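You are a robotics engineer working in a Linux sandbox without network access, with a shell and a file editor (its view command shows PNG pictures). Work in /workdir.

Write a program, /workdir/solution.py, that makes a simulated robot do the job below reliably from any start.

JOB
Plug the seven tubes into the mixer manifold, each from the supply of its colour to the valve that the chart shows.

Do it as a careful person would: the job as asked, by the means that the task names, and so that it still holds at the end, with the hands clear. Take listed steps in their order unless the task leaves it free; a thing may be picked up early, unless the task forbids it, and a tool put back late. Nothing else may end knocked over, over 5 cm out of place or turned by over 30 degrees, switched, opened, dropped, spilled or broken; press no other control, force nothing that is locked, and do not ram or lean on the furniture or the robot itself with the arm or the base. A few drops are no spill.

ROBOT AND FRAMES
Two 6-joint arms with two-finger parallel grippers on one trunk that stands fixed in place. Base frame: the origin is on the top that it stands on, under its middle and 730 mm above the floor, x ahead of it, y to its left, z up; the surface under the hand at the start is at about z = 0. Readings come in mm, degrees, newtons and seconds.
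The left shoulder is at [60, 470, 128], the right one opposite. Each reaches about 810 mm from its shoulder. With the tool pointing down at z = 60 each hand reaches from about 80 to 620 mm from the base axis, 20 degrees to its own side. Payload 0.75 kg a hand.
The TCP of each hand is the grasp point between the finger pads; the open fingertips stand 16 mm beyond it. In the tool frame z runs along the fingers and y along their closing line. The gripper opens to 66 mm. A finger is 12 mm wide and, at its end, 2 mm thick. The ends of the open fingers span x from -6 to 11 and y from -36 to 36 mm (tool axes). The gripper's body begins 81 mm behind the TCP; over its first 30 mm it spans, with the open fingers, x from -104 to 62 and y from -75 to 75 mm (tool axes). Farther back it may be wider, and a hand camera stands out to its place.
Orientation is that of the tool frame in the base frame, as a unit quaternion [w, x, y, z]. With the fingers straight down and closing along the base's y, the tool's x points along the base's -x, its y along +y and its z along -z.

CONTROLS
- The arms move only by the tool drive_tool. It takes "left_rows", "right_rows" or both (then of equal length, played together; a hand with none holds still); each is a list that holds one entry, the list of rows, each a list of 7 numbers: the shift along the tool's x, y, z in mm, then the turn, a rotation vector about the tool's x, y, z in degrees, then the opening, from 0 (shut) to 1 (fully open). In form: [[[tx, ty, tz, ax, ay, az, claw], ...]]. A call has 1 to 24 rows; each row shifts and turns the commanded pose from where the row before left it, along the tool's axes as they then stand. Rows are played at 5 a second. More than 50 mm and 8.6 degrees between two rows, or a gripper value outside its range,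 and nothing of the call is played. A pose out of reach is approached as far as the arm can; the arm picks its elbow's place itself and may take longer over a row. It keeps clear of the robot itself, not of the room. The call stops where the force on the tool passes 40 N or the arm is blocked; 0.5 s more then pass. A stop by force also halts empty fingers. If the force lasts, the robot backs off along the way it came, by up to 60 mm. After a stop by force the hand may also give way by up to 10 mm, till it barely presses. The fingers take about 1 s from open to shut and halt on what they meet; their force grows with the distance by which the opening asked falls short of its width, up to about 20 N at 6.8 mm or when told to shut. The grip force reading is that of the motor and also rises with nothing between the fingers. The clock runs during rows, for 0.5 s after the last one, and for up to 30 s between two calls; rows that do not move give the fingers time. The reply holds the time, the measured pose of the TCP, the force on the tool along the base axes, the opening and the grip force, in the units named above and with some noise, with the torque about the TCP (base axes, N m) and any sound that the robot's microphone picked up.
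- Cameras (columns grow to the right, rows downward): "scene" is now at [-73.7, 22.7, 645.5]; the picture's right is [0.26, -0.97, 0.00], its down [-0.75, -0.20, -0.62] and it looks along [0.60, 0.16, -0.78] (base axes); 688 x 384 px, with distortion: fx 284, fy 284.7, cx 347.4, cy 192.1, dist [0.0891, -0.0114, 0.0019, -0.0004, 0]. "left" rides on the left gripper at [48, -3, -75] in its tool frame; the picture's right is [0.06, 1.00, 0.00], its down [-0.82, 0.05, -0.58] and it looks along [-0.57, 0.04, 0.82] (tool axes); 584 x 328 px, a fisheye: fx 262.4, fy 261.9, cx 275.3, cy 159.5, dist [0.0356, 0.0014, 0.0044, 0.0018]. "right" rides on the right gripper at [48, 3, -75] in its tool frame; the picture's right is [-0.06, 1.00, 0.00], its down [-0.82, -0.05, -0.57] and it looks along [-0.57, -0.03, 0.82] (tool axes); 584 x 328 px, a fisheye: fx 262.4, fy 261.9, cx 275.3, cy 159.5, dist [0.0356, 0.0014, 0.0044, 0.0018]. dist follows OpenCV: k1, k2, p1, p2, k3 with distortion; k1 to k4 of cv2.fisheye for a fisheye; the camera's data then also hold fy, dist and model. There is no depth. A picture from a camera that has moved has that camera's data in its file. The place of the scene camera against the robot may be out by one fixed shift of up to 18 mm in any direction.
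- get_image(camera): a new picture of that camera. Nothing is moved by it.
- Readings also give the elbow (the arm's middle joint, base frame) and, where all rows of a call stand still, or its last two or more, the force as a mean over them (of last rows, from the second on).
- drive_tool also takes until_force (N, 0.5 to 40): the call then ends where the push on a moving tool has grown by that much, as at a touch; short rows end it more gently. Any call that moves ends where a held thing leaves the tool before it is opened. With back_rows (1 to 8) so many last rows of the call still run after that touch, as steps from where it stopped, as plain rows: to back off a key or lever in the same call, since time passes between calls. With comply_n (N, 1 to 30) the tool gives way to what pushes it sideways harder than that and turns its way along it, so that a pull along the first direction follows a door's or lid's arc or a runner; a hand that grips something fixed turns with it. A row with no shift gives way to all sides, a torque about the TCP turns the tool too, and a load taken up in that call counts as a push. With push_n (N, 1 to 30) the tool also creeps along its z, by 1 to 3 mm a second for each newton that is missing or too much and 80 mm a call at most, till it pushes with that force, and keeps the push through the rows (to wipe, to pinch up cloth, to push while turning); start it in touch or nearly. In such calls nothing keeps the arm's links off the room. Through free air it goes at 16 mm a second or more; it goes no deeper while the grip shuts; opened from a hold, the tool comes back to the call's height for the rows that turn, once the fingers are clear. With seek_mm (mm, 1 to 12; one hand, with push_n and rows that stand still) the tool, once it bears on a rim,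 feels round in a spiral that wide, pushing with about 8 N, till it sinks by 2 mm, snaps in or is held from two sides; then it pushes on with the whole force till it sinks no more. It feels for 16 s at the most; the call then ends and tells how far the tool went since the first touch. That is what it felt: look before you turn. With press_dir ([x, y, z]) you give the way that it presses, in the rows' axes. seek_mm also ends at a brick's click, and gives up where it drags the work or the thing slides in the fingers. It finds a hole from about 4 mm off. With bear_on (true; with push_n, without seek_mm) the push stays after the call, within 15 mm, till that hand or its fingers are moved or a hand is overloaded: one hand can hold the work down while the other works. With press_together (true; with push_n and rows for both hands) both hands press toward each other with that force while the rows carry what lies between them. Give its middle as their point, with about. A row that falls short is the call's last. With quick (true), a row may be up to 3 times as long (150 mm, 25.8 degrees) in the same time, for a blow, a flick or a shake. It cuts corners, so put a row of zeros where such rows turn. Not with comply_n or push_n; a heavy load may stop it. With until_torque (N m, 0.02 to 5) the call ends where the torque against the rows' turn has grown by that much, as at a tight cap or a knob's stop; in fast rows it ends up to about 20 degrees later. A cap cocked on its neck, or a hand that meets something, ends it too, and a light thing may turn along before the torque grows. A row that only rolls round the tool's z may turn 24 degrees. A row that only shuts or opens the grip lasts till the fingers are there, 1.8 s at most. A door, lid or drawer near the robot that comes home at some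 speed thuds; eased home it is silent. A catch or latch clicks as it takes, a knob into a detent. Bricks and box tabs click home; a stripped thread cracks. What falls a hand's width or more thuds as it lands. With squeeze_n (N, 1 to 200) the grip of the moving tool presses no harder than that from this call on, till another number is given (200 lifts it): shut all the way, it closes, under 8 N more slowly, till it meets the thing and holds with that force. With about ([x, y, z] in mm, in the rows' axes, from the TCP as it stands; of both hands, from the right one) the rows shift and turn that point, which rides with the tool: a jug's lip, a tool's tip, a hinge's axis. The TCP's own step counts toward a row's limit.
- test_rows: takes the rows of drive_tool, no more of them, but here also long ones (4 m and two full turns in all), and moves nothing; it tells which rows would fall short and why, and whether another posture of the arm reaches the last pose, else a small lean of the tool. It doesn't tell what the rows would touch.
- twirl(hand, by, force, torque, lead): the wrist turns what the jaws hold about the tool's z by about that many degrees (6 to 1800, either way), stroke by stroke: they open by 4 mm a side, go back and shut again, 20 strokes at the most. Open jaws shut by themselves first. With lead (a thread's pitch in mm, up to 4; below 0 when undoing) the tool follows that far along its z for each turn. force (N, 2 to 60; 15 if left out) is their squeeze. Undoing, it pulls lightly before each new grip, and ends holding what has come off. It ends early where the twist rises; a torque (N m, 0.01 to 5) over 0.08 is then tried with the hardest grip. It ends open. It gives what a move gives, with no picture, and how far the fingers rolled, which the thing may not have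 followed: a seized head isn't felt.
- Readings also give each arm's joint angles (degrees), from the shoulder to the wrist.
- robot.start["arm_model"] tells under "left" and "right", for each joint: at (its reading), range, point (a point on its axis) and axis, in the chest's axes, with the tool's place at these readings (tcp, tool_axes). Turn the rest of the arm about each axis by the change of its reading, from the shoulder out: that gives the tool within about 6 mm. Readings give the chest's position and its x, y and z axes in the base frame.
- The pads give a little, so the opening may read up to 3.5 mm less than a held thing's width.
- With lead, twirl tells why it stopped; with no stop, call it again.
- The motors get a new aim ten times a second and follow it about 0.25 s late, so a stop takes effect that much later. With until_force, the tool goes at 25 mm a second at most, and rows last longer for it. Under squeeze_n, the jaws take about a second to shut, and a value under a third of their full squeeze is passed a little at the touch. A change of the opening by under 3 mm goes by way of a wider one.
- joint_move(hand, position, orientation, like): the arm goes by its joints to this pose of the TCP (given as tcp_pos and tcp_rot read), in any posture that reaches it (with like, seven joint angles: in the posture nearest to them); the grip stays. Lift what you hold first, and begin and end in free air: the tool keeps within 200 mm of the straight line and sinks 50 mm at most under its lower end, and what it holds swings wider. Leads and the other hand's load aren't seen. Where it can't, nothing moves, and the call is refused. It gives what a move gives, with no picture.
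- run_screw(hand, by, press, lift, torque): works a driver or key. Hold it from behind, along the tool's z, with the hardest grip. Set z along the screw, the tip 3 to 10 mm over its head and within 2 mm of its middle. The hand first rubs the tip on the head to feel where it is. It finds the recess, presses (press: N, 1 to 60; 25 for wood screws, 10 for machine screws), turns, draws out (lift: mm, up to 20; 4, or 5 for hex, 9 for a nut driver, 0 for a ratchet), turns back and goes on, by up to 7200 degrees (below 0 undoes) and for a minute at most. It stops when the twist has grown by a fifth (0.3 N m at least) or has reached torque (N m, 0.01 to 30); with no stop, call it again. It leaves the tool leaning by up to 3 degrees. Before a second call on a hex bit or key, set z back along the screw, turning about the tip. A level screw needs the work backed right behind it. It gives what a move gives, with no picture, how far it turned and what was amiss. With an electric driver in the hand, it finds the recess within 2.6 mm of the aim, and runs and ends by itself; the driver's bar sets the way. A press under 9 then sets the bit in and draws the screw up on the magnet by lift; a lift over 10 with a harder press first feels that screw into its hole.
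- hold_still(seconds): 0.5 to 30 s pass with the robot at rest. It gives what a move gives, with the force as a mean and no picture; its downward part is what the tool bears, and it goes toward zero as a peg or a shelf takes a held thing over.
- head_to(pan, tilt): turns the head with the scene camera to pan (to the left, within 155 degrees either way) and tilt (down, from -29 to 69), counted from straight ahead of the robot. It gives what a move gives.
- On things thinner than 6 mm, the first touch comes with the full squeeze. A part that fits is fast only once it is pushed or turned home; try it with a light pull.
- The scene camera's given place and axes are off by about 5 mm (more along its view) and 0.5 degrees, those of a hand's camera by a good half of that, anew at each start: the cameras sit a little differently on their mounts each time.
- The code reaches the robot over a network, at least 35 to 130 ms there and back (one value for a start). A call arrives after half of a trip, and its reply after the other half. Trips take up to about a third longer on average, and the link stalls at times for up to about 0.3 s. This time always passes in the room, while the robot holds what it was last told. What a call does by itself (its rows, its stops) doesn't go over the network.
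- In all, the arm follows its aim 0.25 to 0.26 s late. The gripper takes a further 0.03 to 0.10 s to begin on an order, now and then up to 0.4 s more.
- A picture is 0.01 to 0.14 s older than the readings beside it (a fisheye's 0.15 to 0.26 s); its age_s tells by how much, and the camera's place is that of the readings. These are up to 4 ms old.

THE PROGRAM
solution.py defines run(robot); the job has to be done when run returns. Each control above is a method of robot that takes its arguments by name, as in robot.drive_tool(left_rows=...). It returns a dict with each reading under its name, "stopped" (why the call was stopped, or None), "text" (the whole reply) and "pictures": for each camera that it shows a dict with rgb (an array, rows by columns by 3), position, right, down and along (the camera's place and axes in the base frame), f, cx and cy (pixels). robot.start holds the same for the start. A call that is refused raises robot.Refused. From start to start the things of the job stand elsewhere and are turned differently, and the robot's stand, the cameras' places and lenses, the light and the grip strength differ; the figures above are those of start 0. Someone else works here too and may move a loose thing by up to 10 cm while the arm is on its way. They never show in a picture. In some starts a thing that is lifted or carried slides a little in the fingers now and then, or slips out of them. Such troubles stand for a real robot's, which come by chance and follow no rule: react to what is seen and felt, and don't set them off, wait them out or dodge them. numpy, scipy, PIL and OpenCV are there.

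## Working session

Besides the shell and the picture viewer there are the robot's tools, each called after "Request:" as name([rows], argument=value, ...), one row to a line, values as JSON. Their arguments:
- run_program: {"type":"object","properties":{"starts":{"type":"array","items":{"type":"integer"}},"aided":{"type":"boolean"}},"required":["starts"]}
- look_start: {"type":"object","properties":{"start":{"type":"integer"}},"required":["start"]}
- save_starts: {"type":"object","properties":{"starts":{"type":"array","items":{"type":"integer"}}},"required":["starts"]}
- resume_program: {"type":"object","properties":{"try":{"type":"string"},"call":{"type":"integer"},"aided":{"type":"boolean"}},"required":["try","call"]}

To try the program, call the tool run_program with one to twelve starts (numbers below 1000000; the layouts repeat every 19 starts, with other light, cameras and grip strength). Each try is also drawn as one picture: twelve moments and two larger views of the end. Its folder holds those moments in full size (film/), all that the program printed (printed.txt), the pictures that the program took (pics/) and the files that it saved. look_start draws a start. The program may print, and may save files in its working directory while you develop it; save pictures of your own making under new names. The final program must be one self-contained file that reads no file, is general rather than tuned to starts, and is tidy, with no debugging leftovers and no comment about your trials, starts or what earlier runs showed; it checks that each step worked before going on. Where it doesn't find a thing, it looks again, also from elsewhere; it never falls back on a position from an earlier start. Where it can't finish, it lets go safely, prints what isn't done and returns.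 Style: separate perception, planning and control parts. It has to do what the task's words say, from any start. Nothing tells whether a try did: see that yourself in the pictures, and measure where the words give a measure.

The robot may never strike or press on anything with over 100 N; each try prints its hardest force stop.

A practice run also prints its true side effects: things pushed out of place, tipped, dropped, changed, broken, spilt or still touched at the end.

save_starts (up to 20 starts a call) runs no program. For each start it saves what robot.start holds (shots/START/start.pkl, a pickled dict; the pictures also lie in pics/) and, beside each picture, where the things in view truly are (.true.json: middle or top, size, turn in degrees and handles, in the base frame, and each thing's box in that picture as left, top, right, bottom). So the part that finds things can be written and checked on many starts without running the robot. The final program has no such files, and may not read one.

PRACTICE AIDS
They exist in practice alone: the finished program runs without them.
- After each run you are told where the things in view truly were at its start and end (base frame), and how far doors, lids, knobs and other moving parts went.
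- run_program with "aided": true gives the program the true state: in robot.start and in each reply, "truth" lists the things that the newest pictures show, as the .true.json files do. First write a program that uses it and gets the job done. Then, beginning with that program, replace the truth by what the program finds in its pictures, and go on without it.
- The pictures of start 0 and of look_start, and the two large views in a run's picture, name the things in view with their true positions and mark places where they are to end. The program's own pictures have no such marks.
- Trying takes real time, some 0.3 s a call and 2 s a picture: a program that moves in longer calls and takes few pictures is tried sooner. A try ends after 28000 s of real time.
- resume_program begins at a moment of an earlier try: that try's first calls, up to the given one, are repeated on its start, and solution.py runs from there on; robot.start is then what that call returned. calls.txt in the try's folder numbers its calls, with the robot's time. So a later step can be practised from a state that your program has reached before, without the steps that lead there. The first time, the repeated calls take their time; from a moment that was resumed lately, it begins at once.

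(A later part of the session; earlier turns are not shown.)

```bash
cd /workdir; cat src/32_room.py src/13_tubes.py src/30_kinematics.py
```

```text
def box_distance(points, low, high):
    beyond = np.maximum(np.asarray(low) - points, points - np.asarray(high))
    return length(np.maximum(beyond, 0)) + np.minimum(beyond.max(-1), 0)


def hand_balls(width):
    """Balls (x, y, z, radius in the tool frame) that fill the hand."""
    finger = np.array([(-0.5, 1, 15, 2), (5.5, 1, 15, 2), (2.5, 2, 6, 5), (2.5, 5, -4, 8), (3, 9, -18, 11),
                       (8, 14, -42, 17), (0, 22, -72, 21)]) + [0, width / 2, 0, 0]
    body = [(0, -28, -98, 30), (0, 28, -98, 30), (50, 0, -80, 16), (-82, 0, -108, 29), (-45, 0, -115, 24),
            (0, 0, -145, 36), (0, 0, -200, 42)]
    return np.vstack([finger, finger * [1, -1, 1, 1], body])


def tube_balls(points):
    """Balls along a tube, from pin to pin."""
    ends = [points[i] + np.outer([5, 10, 16, 22], unit(points[i] - points[j])) for i, j in ((0, 5), (-1, -6))]
    points = np.vstack([points, *ends])
    in_plug = length(points[:, None] - [end[0] for end in ends]).min(1) < 14
    return np.column_stack([points, np.where(in_plug, BODY_RADIUS, TUBE_RADIUS)])


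def drooping_balls(grip, overhang):
    """Balls in the tool frame along a tube that hangs from the fingers to both sides."""
    reach = np.linspace(-overhang, overhang, 13)[:, None]
    return np.insert(0.85 * (reach * unit(level(grip.R[:, 0])) - np.abs(reach) * Z) @ grip.R, 3, 10, axis=1)


def bent_tube(first, second):
    """The likely course of a tube between two plug poses."""
    t = np.linspace(0, 1, 100)[:, None]
    a, b = first(SLEEVE_END * Z), second(SLEEVE_END * Z)
    for handle in range(30, 160, 4):
        c, d = a - handle * first.R[:, 2], b - handle * second.R[:, 2]
        curve = (1 - t) ** 3 * a + 3 * t * (1 - t) * ((1 - t) * c + t * d) + t ** 3 * b
        if length(np.diff(curve, axis=0)).sum() > PLUG_SPACING + 2 * SLEEVE_END:
            break
    return np.vstack([np.linspace(first.p, a, 10), curve, np.linspace(b, second.p, 10)])


class Room:
    """What is known of the bench: the fixtures, and where each tube lies or is plugged."""

    LIMITS = np.array([(-60, -470, -1e3), (BACK_WALL, SIDE_WALL, 1e3)])

    def __init__(self):
        self.manifold = self.chart = None
        self.supplies, self.valves = [], []
        self.courses = {}
        self.plugged = {}

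    def socket_of(self, colour, row):
        return row, (self.supplies, self.valves)[row].index(colour)

    def seat(self, socket):
        """The pose of a plug that is home in the socket."""
        return self.manifold * Pose(SOCKETS[socket] + BODY_HALF * Z, plug_axes(-Z, X))

    def move_manifold(self, pose):
        shift, self.manifold = pose * self.manifold.inverse(), pose
        self.courses.update({colour: shift(self.courses[colour]) for colour in self.plugged.values()})

    def footprint_distance(self, points):
        return box_distance(self.manifold.local(points)[:, :2], -MANIFOLD_HALF, MANIFOLD_HALF)

    def covers_manifold(self, tube):
        return np.sum((self.footprint_distance(tube.points) < 0) * tube.seen) > 8

    def pinned_points(self, tube):
        return tube.points[(self.footprint_distance(tube.points) < 2.5) & (tube.points[:, 2] < 12)]

    def solid_distance(self, points):
        half = np.append(MANIFOLD_HALF, 0)
        distances = [
            -box_distance(points, *self.LIMITS),
            box_distance(self.manifold.local(points), -half - 80 * Z, half),
            box_distance(self.chart.local(points), (-100, CHART_SIDES[0], -200), (CHART_LENGTH, CHART_SIDES[1], 5)),
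            length(points[..., :2]) - 50,
            box_distance(np.abs(points), (0, 365, -50), (165, 575, 80))]
        return np.min(distances, axis=0)

    def tube_distance(self, points, skip=()):
        balls = [tube_balls(course) for colour, course in self.courses.items() if colour not in skip]
        if not balls:
            return np.full(np.shape(points)[:-1], 1e3)
        balls = np.vstack(balls)
        distance, nearest = cKDTree(balls[:, :3]).query(points)
        return distance - balls[nearest, 3]

    def clearances(self, tools, balls, skip=()):
        """For each tool pose, the distance of the hand's balls from solid things and from tubes."""
        centres, radii = np.array([tool(balls[:, :3]) for tool in tools]), balls[:, 3]
        above = np.where(radii > 15, centres[..., 2], 1e3)
        return ((np.minimum(self.solid_distance(centres), above) - radii).min(1),
                (self.tube_distance(centres, skip) - radii).min(1))


def direct_path(model, start, goal, step=30.0):
    """Poses that swing evenly round the shoulder, with the wrist's joints turning evenly too."""
    q0, q1 = model.joints(start), model.joints(goal)
    ends = np.array([start.p, goal.p]) - level(model.shoulder)
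    polar = np.column_stack([length(level(ends)), bearing(ends), ends[:, 2]])
    count = int(max(length(goal.p - start.p) / step, np.abs(q1 - q0).max() / 12)) + 1
    while True:
        path = [Pose(level(model.shoulder + radius * heading(angle), z), model.pose(q).R)
                for (radius, angle, z), q in zip(np.linspace(*polar, count + 1), np.linspace(q0, q1, count + 1))]
        swing = max(length(turn_vector(a.R.T @ b.R)) for a, b in zip(path, path[1:])) / min(7.5, step / 2)
        if swing <= 1:
            return path[1:]
        count = int(count * swing) + 1


def path_through(model, stops, step=30.0):
    legs = [(a, b) for a, b in zip(stops, stops[1:]) if not (np.allclose(a.p, b.p) and np.allclose(a.R, b.R))]
    return [pose for a, b in legs for pose in direct_path(model, a, b, step)] or stops[-1:]


def detours(room, model, start, goal):
    """Lists of stops between two poses, from the shortest way to the widest."""
    def upright(pose):
        out = level(pose.p - model.shoulder)
        return Pose(pose.p + max(320 - length(out), 0) * unit(out), turn_onto(pose.R[:, 2], -Z) @ pose.R)

    outer = max(room.manifold.local([start.p, goal.p])[:, 1], key=abs)
    corner = room.manifold(np.append((MANIFOLD_HALF + 70) * [-1, np.sign(outer)], 0))
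    lifted = [[Pose(level(end.p, max(end.p[2], top)), end.R) for end in (start, goal)] for top in range(20, 330, 50)]
    yield from lifted
    for a, b in lifted:
        across = direct_path(model, a, b)
        middle = across[len(across) // 2]
        inward = 70 * unit(level(room.manifold(-150 * X) - middle.p))
        yield from ([a, Pose(level(corner, max(a.p[2], b.p[2])), middle.R), b], [a, upright(middle), b], [a], [b],
                    [a, a.shifted(inward), b.shifted(inward), b], [upright(a), b], [a, upright(b)],
                    [upright(a), upright(b)])


def plan_route(room, model, start, goal, balls, step):
    """The first path that keeps the hand clear, or else the one that comes nearest to it."""
    need = np.minimum(np.min(room.clearances([start, goal], balls), axis=0) - 3, 25)
    least = min(model.margin(start) - 2, 0)
    routes = []
    for stops in detours(room, model, start, goal):
        if min(map(model.margin, stops)) < least:
            continue
        path = path_through(model, [start, *stops, goal], step)
        places = np.array([pose.p for pose in path])
        wanted = np.min([need[i] + 0.15 * length(places - end.p) for i, end in enumerate((start, goal))], axis=0)
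        clearances = room.clearances(path, balls)
        if clearances[0].min() < min(*need, 0) - 10 or min(map(model.margin, path)) < least:
            continue
        solid, loose = clearances - np.minimum(wanted, 25)
        slack = min(solid.min(), 0.5 * loose.min())
        if slack >= 0:
            return path
        routes.append((slack, path))
    if not routes:
        raise Setback("the arm has no free way")
    return max(routes, key=lambda route: route[0] - 0.03 * len(route[1]))[1]


# ---- Loose tubes ----

@dataclass
class Tube:
    """Points every 2 mm from plug to plug, and how well each was seen."""
    colour: str
    points: np.ndarray
    seen: np.ndarray

    def direction(self, i):
        return unit(self.points[min(i + 7, len(self.points) - 1)] - self.points[max(i - 7, 0)])

    @property
    def frame(self):
        a, b = self.points[[0, -1]]
        return Pose(level(self.points.mean(0)), turn(Z, bearing(b - a)))


def straightest_run(points, weights):
    """The frame of the tube-long strip that holds the most of these table points."""
    best, frame = 0.0, None
    for angle in range(-90, 90, 3):
        R = turn(Z, angle)
        local = (points @ R)[:, :2]
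        corner = local.min(0) - 12
        cells = np.round((local - corner) / 4).astype(int)
        found = np.zeros(cells.max(0) + 4)
        np.maximum.at(found, tuple(cells.T), weights)
        found = ndimage.maximum_filter1d(found, 5, axis=1) + 0.2 * found
        runs = ndimage.uniform_filter1d(found, 65, axis=0, mode="constant")
        if runs.max() > best:
            middle = corner + 4 * np.array(np.unravel_index(runs.argmax(), runs.shape))
            best, frame = runs.max(), Pose(R @ np.append(middle, 0), R)
    return frame


def tube_tint(view, colour, manifold, chart):
    """The colour's picture without what is printed on the chart and the manifold."""
    def rectangle(pose, xs, ys):
        corners = [(xs[i], ys[j], 0) for i, j in ((0, 0), (0, 1), (1, 1), (1, 0), (0, 0))]
        return pose(np.concatenate([np.linspace(a, b, 12) for a, b in zip(corners, corners[1:])]))

    margin = 4 if view.fisheye else 14
    outlines = [rectangle(chart, (8 - margin, CHART_LENGTH), np.add(CHART_SIDES, (-margin, margin)))]
    outlines += list(manifold(SOCKETS[SUPPLY, :, None] + (RING_RADIUS + margin / 2) * heading(np.arange(0, 360, 30))))
    if colour == "white":
        outlines.append(rectangle(manifold, *np.outer(MANIFOLD_HALF + margin, (-1, 1))))
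    tint = view.tints[colour].copy()
    for outline in outlines:
        cv2.fillPoly(tint, [np.clip(view.project(outline), -1e4, 1e4).astype(np.int32)], 0)
    return blur(tint, 1.5 if view.fisheye else 0.5)


def trace_tube(views, colour, frame, manifold, chart):
    """Follows a tube near the x axis of frame; two views or more also give its height."""
    heights = np.arange(3, 52, 2.0) if len(views) > 1 else [5.0]
    cells = frame(np.stack(np.meshgrid(np.arange(-200, 201, 2.0), np.arange(-45, 46, 1.0), heights,
                                       indexing="ij"), -1))
    tints = [tube_tint(view, colour, manifold, chart) for view in views]

    def evidence(points):
        seen = np.array([view.sees(points) for view in views])
        tint = np.array([view.at(tint, points) for view, tint in zip(views, tints)])
        return np.where(seen, tint, 1).min(0) * np.sqrt(seen.mean(0))

    gains = evidence(cells) - 0.002 * cells[..., 2]
    bend = -np.hypot(*np.meshgrid([0.1, 0, 0.1], [0.06, 0, 0.06]))
    for i in range(1, len(gains)):
        gains[i] += ndimage.grey_dilation(gains[i - 1], structure=bend, mode="nearest")
    places = np.stack(np.indices(gains.shape[1:]), -1)
    path, cost = [], 0
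    for gain, slab in zip(gains[::-1], cells[::-1]):
        place = np.unravel_index((gain - cost).argmax(), gain.shape)
        path.append(slab[place])
        jump = np.abs(places - place)
        cost = length(jump * [0.06, 0.1]) + 1e3 * (jump.max(-1) > 1)
    path = ndimage.gaussian_filter1d(np.array(path[::-1]), 3, axis=0, mode="nearest")
    along = np.append(0, np.cumsum(length(np.diff(path, axis=0))))
    path = np.column_stack([np.interp(np.arange(0, along[-1], 2.0), along, c) for c in path.T])

    seen = evidence(path)
    broad = np.minimum(*(evidence(path + side * frame.R[:, 1]) for side in (-4.5, 4.5)))
    count = int(PLUG_SPACING / 2)
    total = np.append(0, np.cumsum(np.minimum(seen, 0.5)))
    plugs = ndimage.uniform_filter1d(broad, 11)
    first = max(range(6, len(path) - count - 7),
                key=lambda i: total[i + count + 6] - total[i - 5] + 8 * (plugs[i] + plugs[i + count]))
    part = slice(first, first + count + 1)
    return Tube(colour, path[part], seen[part]) if np.mean(seen[part] > 0.2) > 0.2 else None


def find_tube(view, colour, manifold, chart):
    grid = level_grid((-20, 780), (-420, 630), 5.0, 2.0).reshape(-1, 3)
    tint = view.at(tube_tint(view, colour, manifold, chart) * view.clear, grid)
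    marked = tint > 0.15
    if marked.sum() < 30:
        return None
    return trace_tube([view], colour, straightest_run(grid[marked], tint[marked]), manifold, chart)


def still_there(view, tube, spot):
    """Whether a close picture shows the tube near spot where it was traced."""
    points = tube.points[(length(tube.points - spot) < 35) & view.sees(tube.points) & (tube.seen > 0.1)]
    return np.sum(view.at(cv2.dilate(view.tints[tube.colour], np.ones((11, 11))), points) > 0.25) > 0.5 * len(points)


# ======================================================================================
# Planning
# ======================================================================================

class Kinematics:
    """A six-joint arm with a ball wrist, elbow up."""

    def __init__(self, start, side):
        model = start["arm_model"][side]
        point, at = np.array(model["point"], float), model["at"]
        self.shoulder = point[1] + np.round(start["chest position"])
        self.sense = np.sign(model["axis"][0][2])
        self.lengths = np.linalg.norm(np.diff([point[1], point[3], point[5], model["tcp"]], axis=0), axis=1)
        upper = turn(Z, -self.sense * at[0]) @ (point[3] - point[1])
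        self.crank = np.degrees(np.arctan2(upper[0], upper[2])) - at[1]
        self.limits = np.delete(model["range"], 2, axis=0)

    def pose(self, q):
        waist = turn(Z, self.sense * q[0])
        upper, fore = waist @ turn(Y, q[1] + self.crank), waist @ turn(Y, q[1] + q[2])
        R = fore @ turn(Z, self.sense * q[3]) @ turn(Y, q[4]) @ turn(Z, self.sense * q[5])
        return Pose(self.shoulder + self.lengths @ [upper[:, 2], fore[:, 2], R[:, 2]], R)

    def joints(self, pose):
        a, b, c = self.lengths
        wrist = pose.p - c * pose.R[:, 2] - self.shoulder
        d = np.clip(np.linalg.norm(wrist), 50, a + b - 0.01)
        slope = angle_between(wrist, Z)
        upper = slope - np.degrees(np.arccos((a * a + d * d - b * b) / (2 * a * d)))
        fore = slope + np.degrees(np.arccos((b * b + d * d - a * a) / (2 * b * d)))
        W = (turn(Z, bearing(wrist)) @ turn(Y, fore)).T @ pose.R
        return np.array([self.sense * bearing(wrist), upper - self.crank, fore - upper + self.crank,
                         self.sense * bearing(W[:, 2]), angle_between(W[:, 2], Z),
                         self.sense * bearing(W[2] * [-1, 1, 1])])

    def torques(self, q, force):
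        """The joint torques (N m) with which the tool exerts this force."""
        levers = [self.pose(q + 0.01 * joint).p - self.pose(q).p for joint in np.eye(6)]
        return np.dot(levers, force) / np.radians(0.01) / 1000

    def margin(self, pose):
        """Degrees left to a joint limit, a stretched or folded arm, a straight wrist or the wall."""
        q = self.joints(pose)
        elbow = self.shoulder + self.lengths[0] * np.sin(np.radians(q[1])) * heading(self.sense * q[0])
        wrist = pose.p - self.lengths[2] * pose.R[:, 2]
        return min((q - self.limits[:, 0]).min(), (self.limits[:, 1] - q).min(), q[2] - self.crank - 15, 162 - q[2],
                   q[4] - 10, (SIDE_WALL - 60 - elbow[1]) / 5, (length(level(wrist - self.shoulder)) - 60) / 3)


def grip_axes(pin, side, slant):
    """Tool axes for a plug whose pin points along pin, with the hand slanted toward side."""
    pin = unit(pin)
    side = unit(side - np.dot(side, pin) * pin)
    c, s = np.cos(np.radians(slant)), np.sin(np.radians(slant))
    z, x = c * pin - s * side, -s * pin - c * side
    return np.column_stack([x, np.cross(z, x), z])


def upright_axes(camera_bearing, lean=0.0):
    """Fingers down, the camera on the given side of them; they lean toward it by lean."""
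    return turn(Z, camera_bearing) @ turn(Y, -lean) @ np.diag([1.0, -1.0, -1.0])
```

```bash
cd /workdir; cat src/10_camera.py src/11_manifold.py src/12_chart.py; cat dev/dbg.py dev/x1.py dev/x4.py dev/build.sh dev/sum.sh
```

```text
# ======================================================================================
# Perception
# ======================================================================================

def sample(image, uv):
    """Bilinear image values at pixel positions of any shape."""
    flat = uv.reshape(-1, 2).astype(np.float32)
    count = len(flat)
    grid = np.resize(flat, (-(-count // 1024), 1024, 2))
    values = cv2.remap(image, grid, None, cv2.INTER_LINEAR)
    return values.reshape((-1,) + image.shape[2:])[:count].reshape(uv.shape[:-1] + image.shape[2:])


def blur(image, sigma):
    return cv2.GaussianBlur(image.astype(np.float32), (0, 0), sigma)


class View:
    """A picture with the model of its camera."""

    def __init__(self, picture):
        self.rgb = np.asarray(picture["rgb"], np.uint8)
        u, _, vt = np.linalg.svd(np.array([picture[k] for k in ("right", "down", "along")], float).T)
        self.pose = Pose(np.array(picture["position"], float), u @ vt)
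        self.focal = np.array([picture["f"], picture.get("fy", picture["f"])], float)
        self.centre = np.array([picture["cx"], picture["cy"]], float)
        self.dist = np.resize(np.append(picture.get("dist", []), np.zeros(5)), 5)
        self.fisheye = picture.get("model") == "fisheye"
        self.clear = np.pad(np.ones(np.array(self.rgb.shape[:2]) - 4, np.float32), 2)

    def project(self, points):
        x, y, z = np.moveaxis(self.pose.local(points), -1, 0)
        d = self.dist
        if self.fisheye:
            r = np.hypot(x, y) + 1e-9
            t = np.arctan2(r, z)
            t2 = t * t
            k = t * (1 + t2 * (d[0] + t2 * (d[1] + t2 * (d[2] + t2 * d[3])))) / r
            a, b = x * k, y * k
        else:
            z = np.maximum(z, 0.5 * np.hypot(x, y))
            x, y = x / z, y / z
            r2 = x * x + y * y
            k = 1 + r2 * (d[0] + r2 * (d[1] + r2 * d[4]))
            a = x * k + 2 * d[2] * x * y + d[3] * (r2 + 2 * x * x)
            b = y * k + d[2] * (r2 + 2 * y * y) + 2 * d[3] * x * y
        return np.stack([a, b], -1) * self.focal + self.centre

    def hide_fingers(self, tool, width):
        corners = np.array(FINGER_OUTLINE + FINGER_OUTLINE[:1]) + width / 2 * Y
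        outline = np.concatenate([np.linspace(a, b, 8) for a, b in zip(corners, corners[1:])])
        for side in (1, -1):
            polygon = [np.round(self.project(tool(outline * [1, side, 1]))).astype(np.int32)]
            cv2.fillPoly(self.clear, polygon, 0)
            cv2.polylines(self.clear, polygon, True, 0, 7)
        rows, columns = np.indices(self.clear.shape)
        self.clear[np.hypot(columns - self.centre[0], rows - self.centre[1]) > 1.15 * self.focal[0]] = 0

    def riding(self, mount):
        """The same picture with the tool frame as its frame and nothing hidden."""
        view = copy.copy(self)
        view.balanced, view.tints = self.balanced, self.tints
        view.pose, view.clear = mount, np.ones_like(self.clear)
        return view

    def sees(self, points):
        return sample(self.clear, self.project(points)) > 0.99

    def at(self, image, points):
        return sample(image, self.project(points))

    @cached_property
    def balanced(self):
        """The picture without its colour cast, scaled so that the table nearby is about 1."""
        rgb = blur(self.rgb, 0.6)
        pixels = rgb[(self.clear > 0) & (rgb.min(-1) > 40) & (rgb.max(-1) < 250)]
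        rgb /= np.median(pixels / pixels.mean(-1, keepdims=True), axis=0)
        value = rgb.max(-1)
        typical = np.percentile(value[self.clear > 0], 75)
        table = (np.ptp(rgb, axis=-1) < 0.12 * value) & (value > 0.55 * typical) & (self.clear > 0)
        light = (blur(value * table, 14) + 0.02 * typical) / (blur(table, 14) + 0.02)
        return (rgb / light[..., None]).astype(np.float32)

    @cached_property
    def tints(self):
        """For each colour, a picture of how much each pixel looks like it (0 to 1)."""
        hue, saturation, value = cv2.split(cv2.cvtColor(self.balanced, cv2.COLOR_RGB2HSV))
        chroma = saturation * value
        spans = {"red": (-15, 9), "orange": (14, 32), "yellow": (40, 60), "green": (100, 160), "blue": (200, 235)}
        tints = {name: ramp(np.abs(wrap(hue - (a + b) / 2)), (b - a) / 2 + 6, (b - a) / 2)
                 * ramp(saturation, 0.06, 0.45) * ramp(chroma, 0.04, 0.1) for name, (a, b) in spans.items()}
        tints["blue"] *= ramp(chroma, 0.13, 0.25)

        # Brown has the hue of orange and brass that of yellow; both are duller.
        vivid = ramp(value + 0.7 * chroma, 1.0, 1.2)
        if self.fisheye:
            vivid = np.maximum(vivid, ramp(saturation, 0.63, 0.72) * ramp(chroma, 0.2, 0.35))
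        orange, yellow = (cv2.dilate(blur(vivid * (tints[name] > 0.3), 0.6), np.ones((5, 5)))
                          for name in ("orange", "yellow"))
        tints["brown"] = np.minimum(tints["orange"] * (1.2 if self.fisheye else 3), 1) * (1 - orange)
        tints["orange"] *= orange
        tints["yellow"] *= 0.2 + 0.8 * yellow

        around = cv2.morphologyEx(blur(value, 1), cv2.MORPH_OPEN, np.ones((41, 41) if self.fisheye else (9, 9)))
        tints["white"] = ramp(value - np.maximum(around, 0.95), 0.06, 0.25) * ramp(saturation, 0.2, 0.1)
        return tints


def level_grid(x_range, y_range, z, step):
    xs, ys = np.meshgrid(np.arange(*x_range, step), np.arange(*y_range, step), indexing="ij")
    return np.stack([xs, ys, np.full(xs.shape, z)], -1).astype(float)


# ---- The manifold ----

def find_manifold(view):
    """Searches the whole table for the two rows of rings; None if they are not in view."""
    step = 2.0
    grid = level_grid((60, 720), (-400, 640), MANIFOLD_HEIGHT, step)
    uv = view.project(grid)
    top = sample(blur(view.rgb, 0.6), uv)
    radius = np.hypot(*np.mgrid[-10:11, -10:11]) * step
    ring = blur((radius > HOLE_RADIUS) & (radius < RING_RADIUS), 0.7)
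    light = np.log(top.max(-1) + 15)
    match = np.pad(cv2.matchTemplate(light, ring, cv2.TM_CCOEFF_NORMED), 10)
    match = blur(cv2.dilate(np.clip(match, 0, 1) ** 3 * sample(view.clear, uv), np.ones((3, 3))), 0.8)
    best, pose = 2.5, None
    for yaw in np.arange(-90, 90, 1.5):
        R = turn(Z, yaw)
        offsets = np.round(SOCKETS.reshape(-1, 3) @ R.T / step).astype(int)
        votes = sum(np.roll(match, (-i, -j), (0, 1)) for i, j, _ in offsets)
        if votes.max() > best:
            best, pose = votes.max(), Pose(grid[np.unravel_index(votes.argmax(), votes.shape)], R)
    if pose is None:
        return None
    colourful = np.ptp(ring_colours(view, pose), axis=-1).mean(-1)
    if colourful[VALVE] > colourful[SUPPLY]:
        pose = Pose(pose.p, pose.R @ turn(Z, 180))
    return fit_manifold(view, pose, (), (15.0, 0.4))


def ring_colours(view, pose):
    return np.median(view.at(view.balanced, pose(SOCKETS[:, :, None] + 9.5 * heading(np.arange(0, 360, 20)))), axis=2)


def track_manifold(view, guess, supplies, taken, reach):
    """Finds the manifold in a hand's picture within reach of a guess; colours tell the rings apart."""
    spokes = heading(np.arange(22.5, 360, 45))
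    spots = SOCKETS[:, :, None] + np.multiply.outer([10.5, 17.5], spokes)[:, None, None]
    paints = np.array([[PAINTS[name] for name in supplies], [PAINTS["white"]] * 7])[:, :, None]
    shifts = level_grid((-reach, reach + 1), (-reach, reach + 1), 0, 3).reshape(-1, 3)
    wide = (-1, 0, 1) if reach > 15 else (0,)
    best, pose = 0.0, None
    for rise, yaw in product(wide, wide):
        turned = guess * Pose(10.0 * rise * Z, turn(Z, 4 * yaw))
        uv = view.project(turned(spots[:, None] + shifts[:, None, None, None]))
        ring, ground = sample(view.balanced, uv) + 0.05
        seen = sample(view.clear, uv).min(0)
        match = np.clip(np.log(ring.max(-1) / ground.max(-1)), -0.3, 0.5) * ramp(angle_between(ring, paints), 22, 8)
        scores = ((match - 0.15) * seen).sum((1, 2, 3))
        if scores.max() > best:
            best, pose = scores.max(), Pose(turned(shifts[scores.argmax()]), turned.R)
    for slack in ((20.0, 6.0),) * 2 if reach > 15 else ((3.0, 0.3),):
        pose = pose and fit_manifold(view, pose, taken, slack)
    return pose


def ring_outline(taken):
    """Points on the rings' borders, with the directions that lead from ring to dark."""
    points, outward = [], []
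    for socket in np.ndindex(2, 7):
        spokes = heading(np.arange(0, 360, 10))
        points.append(SOCKETS[socket] + RING_RADIUS * spokes)
        outward.append(spokes)
        if socket not in taken:
            points.append(SOCKETS[socket] + HOLE_RADIUS * spokes[::3])
            outward.append(-spokes[::3])
    return np.concatenate(points), np.concatenate(outward)


def fit_manifold(view, guess, taken, slack):
    """Fits the ring borders near a guess; slack is how far (mm, degrees) that is trusted."""
    points, outward = ring_outline(taken)
    rgb = blur(view.rgb, 0.6)
    light = rgb.max(-1) + 0.5 * np.maximum(rgb[..., 0] - rgb[..., 2], 0)

    def profile(pose, base, offsets):
        uv = view.project(pose(base[..., None, :] + offsets[:, None] * outward[:, None]))
        return uv, sample(light, uv), sample(view.clear, uv).min(-1) > 0.99

    shifts = level_grid((-3, 4), (-3, 4), 0, 1.5).reshape(-1, 3)
    _, values, seen = profile(guess, points + shifts[:, None], np.array([-2.0, 2.0]))
    contrast = np.clip(np.log((values[..., 0] + 10) / (values[..., 1] + 10)), -0.3, 0.5)
    x = np.append(shifts[(contrast * seen).sum(-1).argmax()], np.zeros(3))
    pivot = points[seen.any(0)].mean(0) if seen.any() else np.zeros(3)

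    def moved(x):
        R = turn_by(x[3:])
        return guess * Pose(x[:3] + pivot - R @ pivot, R)

    rows = np.arange(len(points))
    for span in (4.0, 3.0, 2.5, 2.5):
        uv, values, seen = profile(moved(x), points, np.linspace(-span, span, 21))
        fall = values[:, :-2] - values[:, 2:]
        k = fall[:, 1:-1].argmax(1) + 1
        a, b, c = fall[rows, k - 1], fall[rows, k], fall[rows, k + 1]
        part = np.clip(0.5 * (a - c) / np.minimum(a - 2 * b + c, -1e-3), -1, 1)
        edge = uv[rows, k + 1] + part[:, None] * (uv[rows, k + 2] - uv[rows, k]) / 2
        along = view.project(moved(x)(points + np.cross(Z, outward))) - uv[:, 10]
        normal = unit(along[:, ::-1] * [1, -1])
        good = seen & (values[:, :3].mean(1) > 1.25 * values[:, -3:].mean(1) + 8)
        if good.sum() < 25:
            return None

        def misfit(x):
            return ((view.project(moved(x)(points[good])) - edge[good]) * normal[good]).sum(1)

        def residuals(x):
            r, soft = misfit(x), span / 5
            return np.concatenate([np.sign(r) * soft * np.sqrt(np.log1p((r / soft) ** 2)),
                                   x[:3] / slack[0], x[3:] / slack[1]])

        x = least_squares(residuals, x, max_nfev=25).x
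    agree = np.sum(np.abs(misfit(x)) < 0.9)
    return moved(x) if agree >= max(25, 0.25 * seen.sum()) else None


def shifted_manifold(view, last):
    """Where the scene picture shows the dark top now, if that is clearly not where it last was."""
    rim = np.array([(x, y, 0) for x, y in product(np.linspace(-1, 1, 9), np.linspace(-1, 1, 13)) if 1 in (abs(x), abs(y))])
    inside, outside = (rim * np.append(MANIFOLD_HALF + margin, 0) for margin in (-7, 9))
    dark = ramp(view.balanced.min(-1), 0.7, 0.45)

    def scores(R, places):
        inner, outer = (view.at(dark, places[:, None] + points @ R.T) for points in (inside, outside))
        return (inner - 0.5 * outer).mean(1)

    best, pose = scores(last.R, last.p + level_grid((-6, 7), (-6, 7), 0, 3).reshape(-1, 3)).max() + 0.1, None
    places = last.p + level_grid((-120, 121), (-120, 121), 0, 4).reshape(-1, 3)
    for yaw in range(-30, 31, 3):
        found = scores(turn(Z, yaw) @ last.R, places)
        if found.max() > best:
            best, pose = found.max(), Pose(places[found.argmax()], turn(Z, yaw) @ last.R)
    return pose


# ---- The chart ----

def name_colours(samples):
    """Gives each of seven colour samples a different one of the seven names."""
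    logs = [np.log(np.array(c) + 0.15) for c in (samples, list(PAINTS.values()))]
    seen, known = (c - c.mean(0) for c in logs)
    return [COLOURS[i] for i in linear_sum_assignment(length(seen[:, None] - known) ** 2)[1]]


def read_chart(view):
    """The chart's pose and the colours that end at valves 1 to 7; None if it is not in view."""
    paper = blur(view.balanced.min(-1), 1.0)
    beside = np.array([[0, 0, 0], [0, 25.5, 0], [0, -25.5, 0]])

    def best(feet, yaws):
        found = []
        for yaw in yaws:
            R = turn(Z, yaw) @ turn(Y, -CHART_SLOPE)
            values = view.at(paper, feet[:, None, None, None] + (DISCS[:, :, None] + beside) @ R.T)
            blank = values[..., 1:].min(-1)
            scores = (np.clip(blank - values[..., 0], -0.1, 0.8) + 0.3 * ramp(blank, 0.6, 0.9)).sum((1, 2))
            found.append((scores.max(), yaw, Pose(feet[scores.argmax()], R)))
        return max(found, key=lambda entry: entry[0])

    _, yaw, pose = best(level_grid((250, 800), (-250, 550), 0, 8).reshape(-1, 3), range(-36, 37, 4))
    score, _, pose = best(pose.p + level_grid((-10, 11), (-10, 11), 0, 2).reshape(-1, 3), range(yaw - 4, yaw + 5))
    spots = pose(DISCS[VALVE])
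    valves = name_colours(view.at(view.balanced, spots))
    legible = all(view.at(view.tints[colour], spot) > 0.3 for colour, spot in zip(valves, spots) if colour != "white")
    return (pose, valves) if legible and score > 10 else None


# ---- development only ----
import pickle, time, traceback, functools
np.set_printoptions(precision=1, suppress=True, linewidth=200)
DBG = dict(views=[], moves=[], calls=[], truth=[], t=0)
def _wrap(owner, name, after):
    f = owner[name] if isinstance(owner, dict) else getattr(owner, name)
    def g(*a, **k):
        r = f(*a, **k); after(r, *a, **k); return r
    if isinstance(owner, dict): owner[name] = g
    else: setattr(owner, name, g)
class Tap:
    def __init__(s, robot): s.r = robot; s.start = robot.start; s.Refused = robot.Refused; s.n = 0
    def __getattr__(s, name):
        def g(**k):
            r = getattr(s.r, name)(**k); s.n += 1; DBG['n'] = s.n
            DBG['truth'] = r.get('truth', []); DBG['t'] = r.get('time', DBG['t'])
            for l in r['text'].split('\n'):
                if l.startswith('heard'): say(l)
            return r
        return g
def say(*a): print('[%d %.0f]' % (DBG.get('n', 0), DBG['t']), *a)
def _view(v, owner):
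    v.id = len(DBG['views']); arm = isinstance(owner, Arm)
    DBG['views'].append(dict(png=cv2.imencode('.png', v.rgb)[1], pose=(v.pose.p, v.pose.R), focal=v.focal, centre=v.centre, dist=v.dist, fisheye=v.fisheye,
        tool=(owner.pose.p, owner.pose.R) if arm else None, width=owner.width if arm else None, truth=DBG['truth'], n=DBG['n'], where=[f.name for f in traceback.extract_stack() if f.name not in ('g', '_view')][-3:]))
def _plain(x):
    if isinstance(x, View): return ('view', x.id, x.pose.p, x.pose.R, bool(x.clear.all()))
    if isinstance(x, Pose): return ('pose', x.p, x.R)
    if isinstance(x, Tube): return ('tube', x.colour, x.points, x.seen)
    if isinstance(x, Room): return ('room', _plain(vars(x)))
    if isinstance(x, (list, tuple)): return [_plain(y) for y in x]
    if isinstance(x, dict): return {k: _plain(y) for k, y in x.items()}
    return None if callable(x) or isinstance(x, Kinematics) else x
def _true(colour, plug):
    P = [t for t in DBG['truth'] if t['name'] == colour + ' plug']
    if not P or plug is None: return ''
    t = min(P, key=lambda t: length(t['centre'] - plug.p))
    return 'err %s tilt %.0f/%s' % (plug(3 * Z) - t['centre'], angle_between(plug.R[:, 2], -Z), t.get('tilt'))
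def _rec(name, show=None):
    def after(r, *a, **k):
        DBG['calls'].append((name, DBG['n'], _plain(a), _plain(r)))
        m = show and show(r, *a)
        if m is not None and m is not False: say(name, m)
    if name in globals(): _wrap(globals(), name, after)
def _ids(vs): return [v.id for v in vs]
_wrap(Arm, 'look', _view); _wrap(Job, 'scene', _view)
def _move(r, arm, aims):
    DBG['moves'].append((arm.side, DBG['n'], arm.model.joints(arm.aim), arm.model.joints(arm.reported), arm.model.joints(arm.goal) - arm.offsets, arm.sense.copy(), arm.trim.copy(),
                         arm.read('contact_force'), arm.read('ft_torque'), arm.width, arm.pose.p - arm.goal.p))
    if VERBOSE and any(f.name in VERBOSE for f in traceback.extract_stack()): say('  ', arm.side[0], arm.goal.p, 'err', arm.pose.p - arm.goal.p, 'F', arm.read('contact_force'), 'w', arm.width)
_wrap(Arm, 'play', _move)
_rec('fit_plug', lambda r, v, c, *a: not v[0].clear.all() and not any(f.name == 'find_hanging_plug' for f in traceback.extract_stack()) and '%s %s %s pin %s score %.2f %s' % (_ids(v), c, r[0].p, r[0].R[:, 2] * 10, r[1], '' if v[0].clear.all() else _true(c, r[0])))
_rec('find_held_plug', lambda r, v, c, g: '%s %s %s slant %.1f score %.2f %s' % (_ids(v), c, r[0].p, angle_between(r[0].R[:, 2], Z), r[1], _true(c, DBG['job'].left.pose * r[0])))
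_rec('find_hanging_plug', lambda r, v, c, s, *a: r[0] and 'az %.0f dist %.0f z %.0f score %.2f %s' % (bearing(r[0].p - s) % 360, length(level(r[0].p - s)), r[0].p[2], r[1], _true(c, r[0])))
_rec('track_manifold', lambda r, v, g, *a: (v.id, r and '%s %s' % (r.p - g.p, turn_vector(r.R @ g.R.T))))
_rec('trace_tube')
_rec('plan_pull', lambda r, room, m, t, h: '%s press %s grip %s z %s end %s' % (t.colour, r[0].p, r[1].p, r[1].R[:, 2] * 10, r[2][-1].p))
_rec('lies_on', lambda r, a, b: (a.colour, b.colour, bool(r)))
_rec('plan_carry', lambda r, room, m, t, p: r and '%s grip %s z %s release %s over %d' % (t.colour, r[0][0].p, r[0][0].R[:, 2] * 10, r[0][3].p, r[1]))
_wrap(globals(), 'calibrate', lambda r, m, mt, s, *a: len(s) > 4 and say('cal', r[0], r[1].p, r[2].p, r[3]))
VERBOSE = False
def debugged(body):
    def run(robot):
        t0 = time.time()
        try:
            body(Tap(robot))
        except Exception as e:
            say([(f.name, f.lineno) for f in traceback.extract_tb(e.__traceback__) if f.name != 'g'][2:], repr(e))
        finally:
            DBG.pop('job', None); pickle.dump(DBG, open('log.pkl', 'wb'))
        say('real', time.time() - t0); print(' ' * 3000)
    return run
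VERBOSE=()
_init=Setback.__init__
def _si(s,*a):
    _init(s,*a); say('SETBACK',[f.name for f in traceback.extract_stack() if f.name not in('g','_si')][-4:],*a, DBG['job'].left.read('joint angles') if 'job' in DBG else '')
Setback.__init__=_si
@debugged
def run(robot):
    job=DBG['job']=Job(robot); job.run(); job.scene()
VERBOSE=('pull_free',)
@debugged
def run(robot):
    job=DBG['job']=Job(robot); job.prepare(); job.attempt(job.lay_out,'red'); job.survey()
#!/bin/bash
# build.sh [extra files...] : src + extras -> solution.py
cd /workdir; cat src/*.py "$@" > solution.py; python3 -m py_compile solution.py && wc -l solution.py
#!/bin/bash
# one line per run, then its setbacks
n=$(ls /workdir/runs | tail -1 | cut -c1-3)
for d in /workdir/runs/${2:-$n}_start${1:-*}; do p=$d/printed.txt
echo "== $(basename $d) snaps $(grep -c snap $p) az $(grep -o 'az [0-9]* dist [0-9]* z [0-9]*' $p | awk '{printf "%s/%s ",$2,$6}') $(grep -o '^.* real [0-9]*' $p)"
grep -e SETBACK -e Error -e True -e 'heard: [^s]' $p | tr -s ' ' | tr -d "'" | sed 's/SETBACK //;s/(the readings.*measured one//;s/the left arm fell short: //;s/connect, attempt, //' | cut -c1-190 | head -${N:-8}; done
```

```bash
cd /workdir; cat src/14_plug.py; cat dev/lib.py dev/at.py dev/show.py dev/scenes.py dev/moves.py dev/mock.sh dev/ed.py; ls runs | tail -20
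```

```text
# ---- Plugs ----

def plug_edges():
    """Points on a plug's edges: place, direction, normals of the two faces, painted, sharp."""
    rows = []
    bands = [(z, BODY_RADIUS, 1, 1) for z in (-8.5, -3, 3, 8.5)]
    bands += [(-15, 4.3, 1, 0), (-22, 2.9, 1, 0), (-28, 2.9, 1, 0), (15, 3.7, 0, 0), (20, 3.7, 0, 0)]
    for angle in range(0, 360, 45):
        face, corner, next_face = heading(angle + np.array([0, 22.5, 45]))
        rows += [(z * Z + 1.082 * radius * corner, Z, face, next_face, painted, sharp)
                 for z, radius, painted, sharp in bands]
        across = np.cross(Z, face)
        rows += [(BODY_HALF * end + BODY_RADIUS * face + shift * across, across, face, end, 1, 1)
                 for end in (Z, -Z) for shift in (-1.5, 1.5)]
    return [np.array(column, np.float32) for column in zip(*rows)]


PLUG_EDGES = plug_edges()


def plug_scores(views, colour, places, turns, gap):
    """How well plugs at these poses match the edges and colours seen gap mm to either side."""
    points, along, first, second, painted, sharp = PLUG_EDGES
    total = 0.0
    for view in views:
        to_eye = np.einsum("ni,nij->nj", view.pose.p - places, turns)[:, None] - points
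        facing = ((to_eye * first).sum(-1) > 0).astype(int) + ((to_eye * second).sum(-1) > 0)
        n, k = np.nonzero((facing == 1) | ((facing == 2) & (sharp > 0)))
        outline, ray = facing[n, k] == 1, to_eye[n, k]
        outward = np.cross(along[k], unit(ray))
        weight = (0.3 + 0.7 * length(outward)) * np.where(outline, 1.0, 0.35 * ramp(gap, 1.2, 0.6))
        outward = unit(outward) * np.sign((outward * (first + second)[k]).sum(-1, keepdims=True))
        outward *= np.maximum(gap, length(ray) / view.focal[0])[:, None]
        pairs = np.einsum("nij,snj->sni", turns[n], [points[k] - outward, points[k] + outward]) + places[n]
        uv = view.project(pairs)
        (inner, outer), tint = sample(view.balanced, uv), sample(view.tints[colour], uv)
        step = length(inner - outer) / (length(inner + outer) / 2 + 0.2)
        edge = step / (step + 0.15)
        if colour == "white":
            fits = ramp(np.ptp(inner, axis=-1) / (inner.max(-1) + 0.01), 0.3, 0.15) * ramp(inner.max(-1), 0.3, 0.55)
            match = 1.3 * edge * fits + 0.4 * tint[0] - 0.4 * outline * tint[1]
        else:
            match = edge * ramp(tint[0], 0, 0.4) + 0.6 * outline * (tint[0] - tint[1])
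        match = np.where(painted[k] > 0, match, 0.5 * edge)
        seen = sample(view.clear, uv).min(0)
        total += np.bincount(n, weight * seen * match, len(places)) / np.bincount(n, weight, len(places))
    return total / len(views)


def fit_plug(views, colour, guesses, spread, doubt=None, score=plug_scores):
    """The best plug pose near the guesses, and its score.

    spread gives the first search steps along and about the plug's axes (mm, degrees);
    doubt(places, turns) is taken off the scores.
    """
    random = np.random.default_rng(0)
    places, turns = np.array([g.p for g in guesses]), np.array([g.R for g in guesses])
    for shrink in np.geomspace(1, 0.06, 14):
        parents = random.integers(len(places), size=300)
        steps = random.normal(size=(len(parents), 6)) * spread * shrink ** np.repeat([1, 0.75], 3)
        places = np.vstack([places, places[parents] + np.einsum("nij,nj->ni", turns[parents], steps[:, :3])])
        turns = np.vstack([turns, turns[parents] @ turn_by(steps[:, 3:])])
        scores = score(views, colour, places, turns, gap=2.2 * shrink)
        order = np.argsort((doubt(places, turns) if doubt else 0) - scores)[:int(8 + 40 * shrink)]
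        places, turns = places[order], turns[order]
    return Pose(places[0], turns[0]), scores[order[0]]


def plug_axes(pin, up=Z):
    y = unit(np.cross(pin, up))
    return np.stack([np.cross(y, unit(pin)), y, unit(pin)], -1)


def near(guess, scales):
    """A doubt that grows with the distance from guess, along and about its axes."""
    def doubt(places, turns):
        errors = np.hstack([guess.local(places), turn_vector(guess.R.T @ turns)]) / scales
        return 0.02 * (np.sqrt(1 + errors ** 2) - 1).sum(-1)
    return doubt


def find_lying_plug(views, tube):
    """The plug at the left end of a tube on the table."""
    end, inner = (0, 12) if tube.points[0, 1] > tube.points[-1, 1] else (-1, -13)
    guess = Pose(level(tube.points[end], BODY_RADIUS), plug_axes(level(tube.points[end] - tube.points[inner])))
    return fit_plug(views, tube.colour, [guess], (2, 2, 5, 6, 4, 8), near(guess, (1.5, 5, 12, 12, 4, 10)))[0]


def spot_hanging_plug(view, colour, supply, manifold, chart):
    """Roughly where the scene picture shows the free plug of a tube that stands in its supply."""
    way, rise, beyond = (c.ravel() for c in np.meshgrid(np.arange(360.0), np.radians(np.arange(-18, 33)), range(-40, 41, 10)))
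    grid = supply + 20 * Z + (163 + beyond[:, None]) * (np.cos(rise)[:, None] * heading(way) + np.outer(np.sin(rise), Z))
    marks = view.at(blur(tube_tint(view, colour, manifold, chart), 2.0), grid)
    marks -= 0.002 * np.abs(beyond) + 0.0006 * np.abs(grid[:, 2] - supply[2])
    return grid[marks.argmax()] if marks.max() > 0.2 else None


def find_hanging_plug(views, colour, socket, spot):
    """Searches the space round spot for a plug that points down and away from the socket."""
    across, heights = np.arange(-56, 57, 3.0), np.arange(max(spot[2] - 70, BODY_RADIUS), spot[2] + 60, 3.0)
    grid = np.stack(np.meshgrid(across, across, heights), -1).reshape(-1, 3) + level(spot)
    for view in views:
        marks = view.tints[colour]
        if colour == "white":
            value = view.balanced.min(-1)
            marks = cv2.morphologyEx(blur(value, 1), cv2.MORPH_GRADIENT, np.ones((21, 21))) * 3 * (value > 0.5)
        grid = grid[view.at(blur(marks, 2) * view.clear, grid) > 0.45]
    if not len(grid):
        return None, 0.0
    outward = unit(level(grid - socket))
    found = []
    for tilt in np.radians((25, 50, 75)):
        for part in np.array_split(np.arange(len(grid)), len(grid) // 2000 + 1):
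            turns = plug_axes(np.sin(tilt) * outward[part] - np.cos(tilt) * Z)
            found += zip(plug_scores(views, colour, grid[part], turns, gap=2.5), grid[part], turns)
    found.sort(key=lambda entry: -entry[0])
    fits = []
    while found and len(fits) < 3:
        close = [length(p - found[0][1]) < 12 for _, p, _ in found[:3000]]
        guesses = [Pose(p, R) for (_, p, R), is_close in zip(found, close) if is_close][:10]
        fits.append(fit_plug(views, colour, guesses, (2, 2, 2.5, 12, 12, 20)))
        found = [entry for entry, is_close in zip(found, close) if not is_close]
    return max(fits, key=lambda fit: fit[1])


def held_edges():
    """The edges of a plug seen from behind and a little from +x: place, direction, weight."""
    rows = []
    for z, radius, widest, step, shifts, weight in ((BODY_HALF, BODY_RADIUS, 45, 45, (-2, 0, 2), 1.3),
                                                    (-BODY_HALF, BODY_RADIUS, 135, 45, (-2, 0, 2), 1.0),
                                                    (-BODY_HALF, 5.2, 90, 30, (0,), 0.6),
                                                    (SLEEVE_END, 3.6, 60, 30, (0,), 0.6)):
        for face in heading(np.arange(-widest, widest + 1, step)):
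            across = np.cross(Z, face)
            rows += [(z * Z + radius * face + shift * across, across, weight) for shift in shifts]
    rows += [(z * Z + 1.082 * BODY_RADIUS * heading(angle), Z, 0.5)
             for z in (-6, 0, 6) for angle in (-67.5, -22.5, 22.5, 67.5)]
    return [np.array(column) for column in zip(*rows)]


HELD_EDGES = held_edges()
HELD_FACES = (BODY_RADIUS * heading(np.array([-45, 0, 45]))[:, None] + np.outer(np.linspace(-7, 7, 6), Z)).reshape(-1, 3)


def held_scores(views, colour, places, turns, gap):
    """As plug_scores, for a plug between the fingers; its side faces must be in sight and even."""
    points, along, weight = HELD_EDGES
    total = 0.0
    for view in views:
        uv, ahead, faces = (view.project(np.einsum("nij,kj->nki", turns, p) + places[:, None])
                            for p in (points, points + along, HELD_FACES))
        across = unit((ahead - uv)[..., ::-1] * [1, -1]) * max(1.0, 1.5 * gap)
        a, b = sample(view.balanced, uv + across), sample(view.balanced, uv - across)
        step = length(a - b) / (length(a + b) / 2 + 0.2)
        edge = step / (step + 0.15)
        shades = sample(view.balanced, faces).reshape(len(places), 3, -1, 3)
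        uneven = length(np.ptp(shades, axis=2)) / (length(shades.mean(2)) + 0.2)
        painted = sample(view.tints[colour], faces).reshape(len(places), 3, -1).mean(2)
        in_sight = ramp(np.sum((view.pose.p - places) * turns[:, :, 0], -1), 12, 22)
        edge[:, :9] *= np.repeat(in_sight[:, None] * ramp(uneven, 1.0, 0.15) * (0.8 + 0.4 * painted), 3, axis=1)
        total += edge @ weight / weight.sum()
    return total / len(views)


def find_held_plug(views, colour, guess):
    """Between the pads a plug can only slide and pitch."""
    return fit_plug(views, colour, [guess], (1.5, 0.4, 2, 0.3, 6, 0.5), near(guess, (5, 1, 2, 1, 8, 2)), held_scores)
import glob,pickle,sys,os,json
for _f in sorted(glob.glob('/workdir/src/*.py')): exec(compile(open(_f).read(),_f,'exec'))
sys.path.append('/workdir/dev')
from mont import mont
np.set_printoptions(precision=2,suppress=True,linewidth=200)
def shot(s): return pickle.load(open(f'/workdir/shots/{s}/start.pkl','rb'))
def up(rgb,k): return cv2.resize(np.ascontiguousarray(rgb[:,:,::-1]),None,fx=k,fy=k,interpolation=cv2.INTER_CUBIC)
def dots(im,uv,k,col=(255,0,255),r=1,off=(0,0)):
    for u in uv.reshape(-1,2):
        if np.all(np.abs(u)<5000): cv2.circle(im,tuple(int(v) for v in np.round((u-off+.5)*k-.5)),r,col,-1)
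def rays(v,uv):
    uv=np.asarray(uv,float).reshape(-1,1,2); K=np.array([[v.focal[0],0,v.centre[0]],[0,v.focal[1],v.centre[1]],[0,0,1]])
    n=(cv2.fisheye.undistortPoints(uv,K,v.dist[:4]) if v.fisheye else cv2.undistortPoints(uv,K,v.dist)).reshape(-1,2)
    return unit(np.c_[n,np.ones(len(n))])@v.pose.R.T
def tcp(r,side='left'): return Pose(np.array(r[side+'_tcp_pos'],float),Rotation.from_quat(np.roll(r[side+'_tcp_rot'],-1)).as_matrix())
def calviews(s):
    """calibrated views of run 010"""
    K,x,N=pickle.load(open('/workdir/dev/sol.pkl','rb'))[s]; M=pickle.load(open('/workdir/dev/cal.pkl','rb'))[s][0]
    Mt=Pose(M.p+[x[0],x[1],x[15]],turn_by([x[16],x[17],x[2]])@M.R)
    L=pickle.load(open(f'/workdir/runs/010_start{s}/log.pkl','rb')); V=[]
    for tag,r,p in L[1:]:
        v=View(p['pictures']['left']); T=K.pose(K.joints(tcp(r))+x[3:9]); v.pose=T*Pose(x[9:12],turn_by(x[12:15]))*N; v.hide_fingers(T,66); v.truth=p.get('truth'); V.append(v)
    sc=View(L[0][2]['pictures']['scene']); F=find_manifold(sc); sc.pose.p+=Mt.p-F.p; sc.truth=L[0][2].get('truth')
    return Mt,sc,V
class Log:
    def __init__(s,run):
        s.dir=sorted(glob.glob(f'/workdir/runs/{run}'))[-1]; s.d=pickle.load(open(s.dir+'/log.pkl','rb')); s.name=os.path.basename(s.dir)
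    def view(s,i):
        d=s.d['views'][i]; v=View.__new__(View); v.rgb=cv2.imdecode(d['png'],1); v.pose=Pose(*d['pose']); v.id=i
        for k in('focal','centre','dist','fisheye','truth','n','where','width'): setattr(v,k,d[k])
        v.clear=np.pad(np.ones(np.array(v.rgb.shape[:2])-4,np.float32),2)
        if d['tool']: v.tool=Pose(*d['tool']); v.hide_fingers(v.tool,d['width'])
        return v
    def un(s,x):
        if isinstance(x,tuple):
            if x[0]=='view':
                v=s.view(x[1]); v.pose=Pose(x[2],x[3]); return v.riding(v.pose) if x[4] else v
            if x[0]=='room':
                r=Room(); vars(r).update(s.un(x[1])); return r
            return Pose(*x[1:]) if x[0]=='pose' else Tube(*x[1:])
        if isinstance(x,list): return [s.un(y) for y in x]
        if isinstance(x,dict): return {k:s.un(y) for k,y in x.items()}
        return x
    def calls(s,name,colour=None,ns=None):
        for nm,n,a,r in s.d['calls']:
            if nm==name and (colour is None or a[1]==colour) and (ns is None or n in ns): yield n,s.un(a),s.un(r)
def draw_plug(v,plug,half=45,k=3,col=(255,0,255),others=()):
    c=np.round(v.project(plug.p)).astype(int); im=up(cv2.getRectSubPix(v.rgb,(2*half+1,2*half+1),tuple(map(float,c))),k)
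    for pl,cc in [(plug,col)]+[(o,(255,255,0)) for o in others]:
        p,al,f1,f2,_,sh=PLUG_EDGES[:6]; e=pl.local(v.pose.p)-p; f=((e*f1).sum(1)>0).astype(int)+((e*f2).sum(1)>0); m=(f==1)|((f==2)&(sh>0))
        dots(im,v.project(pl(p[m])),k,cc,1,c-half)
    return im

def draw_held(v,plug,half=40,k=4):
    c=np.round(v.project(plug.p)).astype(int); im=up(cv2.getRectSubPix(v.rgb,(2*half+1,2*half+1),tuple(map(float,c))),k)
    dots(im,v.project(plug(HELD_EDGES[0])),k,(255,255,0),1,c-half); return im
def rooms():
    for s,(a,b,c,d) in pickle.load(open('/workdir/dev/rooms.pkl','rb')).items():
        r=Room(); r.manifold=Pose(a,b); r.chart=Pose(c,d); r.supplies=COLOURS; r.valves=['white','green','brown','yellow','blue','red','orange']; yield s,r
exec(open('/workdir/dev/lib.py').read())
L=Log(sys.argv[1]); a,b=int(sys.argv[2]),int(sys.argv[3])
print(' '.join(f"{i}:n{v['n']}{v['where'][-1][:4]}" for i,v in enumerate(L.d['views']) if a<=v['n']<=b))
exec(open('/workdir/dev/lib.py').read())
L=Log(sys.argv[1]); sc=float(sys.argv[2]); cols=int(sys.argv[3]); N=len(L.d['views']); ids=[]
for a in sys.argv[4:]:
    ids+=list(range(N))[slice(*[int(x) if x else None for x in a.split(':')])] if ':' in a else [int(a)%N]
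V=[L.view(i) for i in ids]
mont([cv2.resize(v.rgb[:,:,::-1],(int(584*sc),int(328*sc)),interpolation=cv2.INTER_AREA if sc<1 else cv2.INTER_CUBIC) if v.fisheye else cv2.resize(v.rgb[70:290,140:532,::-1],(int(584*sc),int(328*sc)),interpolation=cv2.INTER_CUBIC) for v in V],cols,'/workdir/v/a.png',[f'{v.id} n{v.n} {v.where[-1]}' for v in V])
exec(open('/workdir/dev/lib.py').read())
ims=[];lab=[]
for a in sys.argv[2:]:
    r,*sl=a.split(':'); L=Log(r); I=[i for i,v in enumerate(L.d['views']) if not v['fisheye'] and v['where'][-1]!='prepare']
    for i in I[slice(*[int(x) if x else None for x in sl or ['','']])]:
        v=L.view(i); ims.append(cv2.resize(v.rgb[100:270,190:490,::-1],None,fx=1.3,fy=1.3,interpolation=cv2.INTER_CUBIC)); lab.append(f'{r[4:]} {i} n{v.n}')
mont(ims,int(sys.argv[1]),'/workdir/v/a.png',lab)
exec(open('/workdir/dev/lib.py').read())
L=Log(sys.argv[1]); a,b=int(sys.argv[2]),int(sys.argv[3]); np.set_printoptions(precision=1)
for side,n,qc,qr,qg,s,trim,F,T,w,e in L.d['moves']:
    if a<=n<=b: print(n,side[0],Kinematics(shot(0),side).pose(qr).p.round(),'q',qr.round(),'c-q',qc-qr,'err',e,'F',F.round(),w)
cd /workdir; export OMP_NUM_THREADS=1 OPENBLAS_NUM_THREADS=1
python3 dev/mock.py 0 1 2 4 5 6 7 8 > /tmp/m1 2>&1 & python3 dev/mock.py 9 10 11 13 14 15 17 18 > /tmp/m2 2>&1; wait; cat /tmp/m1 /tmp/m2 | tr -d "'"
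def sub(f,a,b):
    f='/workdir/src/'+f if not f.startswith('/') else f
    s=open(f).read(); assert s.count(a)==1,(f,a,s.count(a)); open(f,'w').write(s.replace(a,b))
016_start5
017_start0
017_start1
017_start3
017_start9
018_start10
018_start11
018_start12
018_start14
018_start2
018_start4
018_start5
018_start8
019_start0
019_start8
020_start0
020_start14
020_start8
021_start14
021_start8
```

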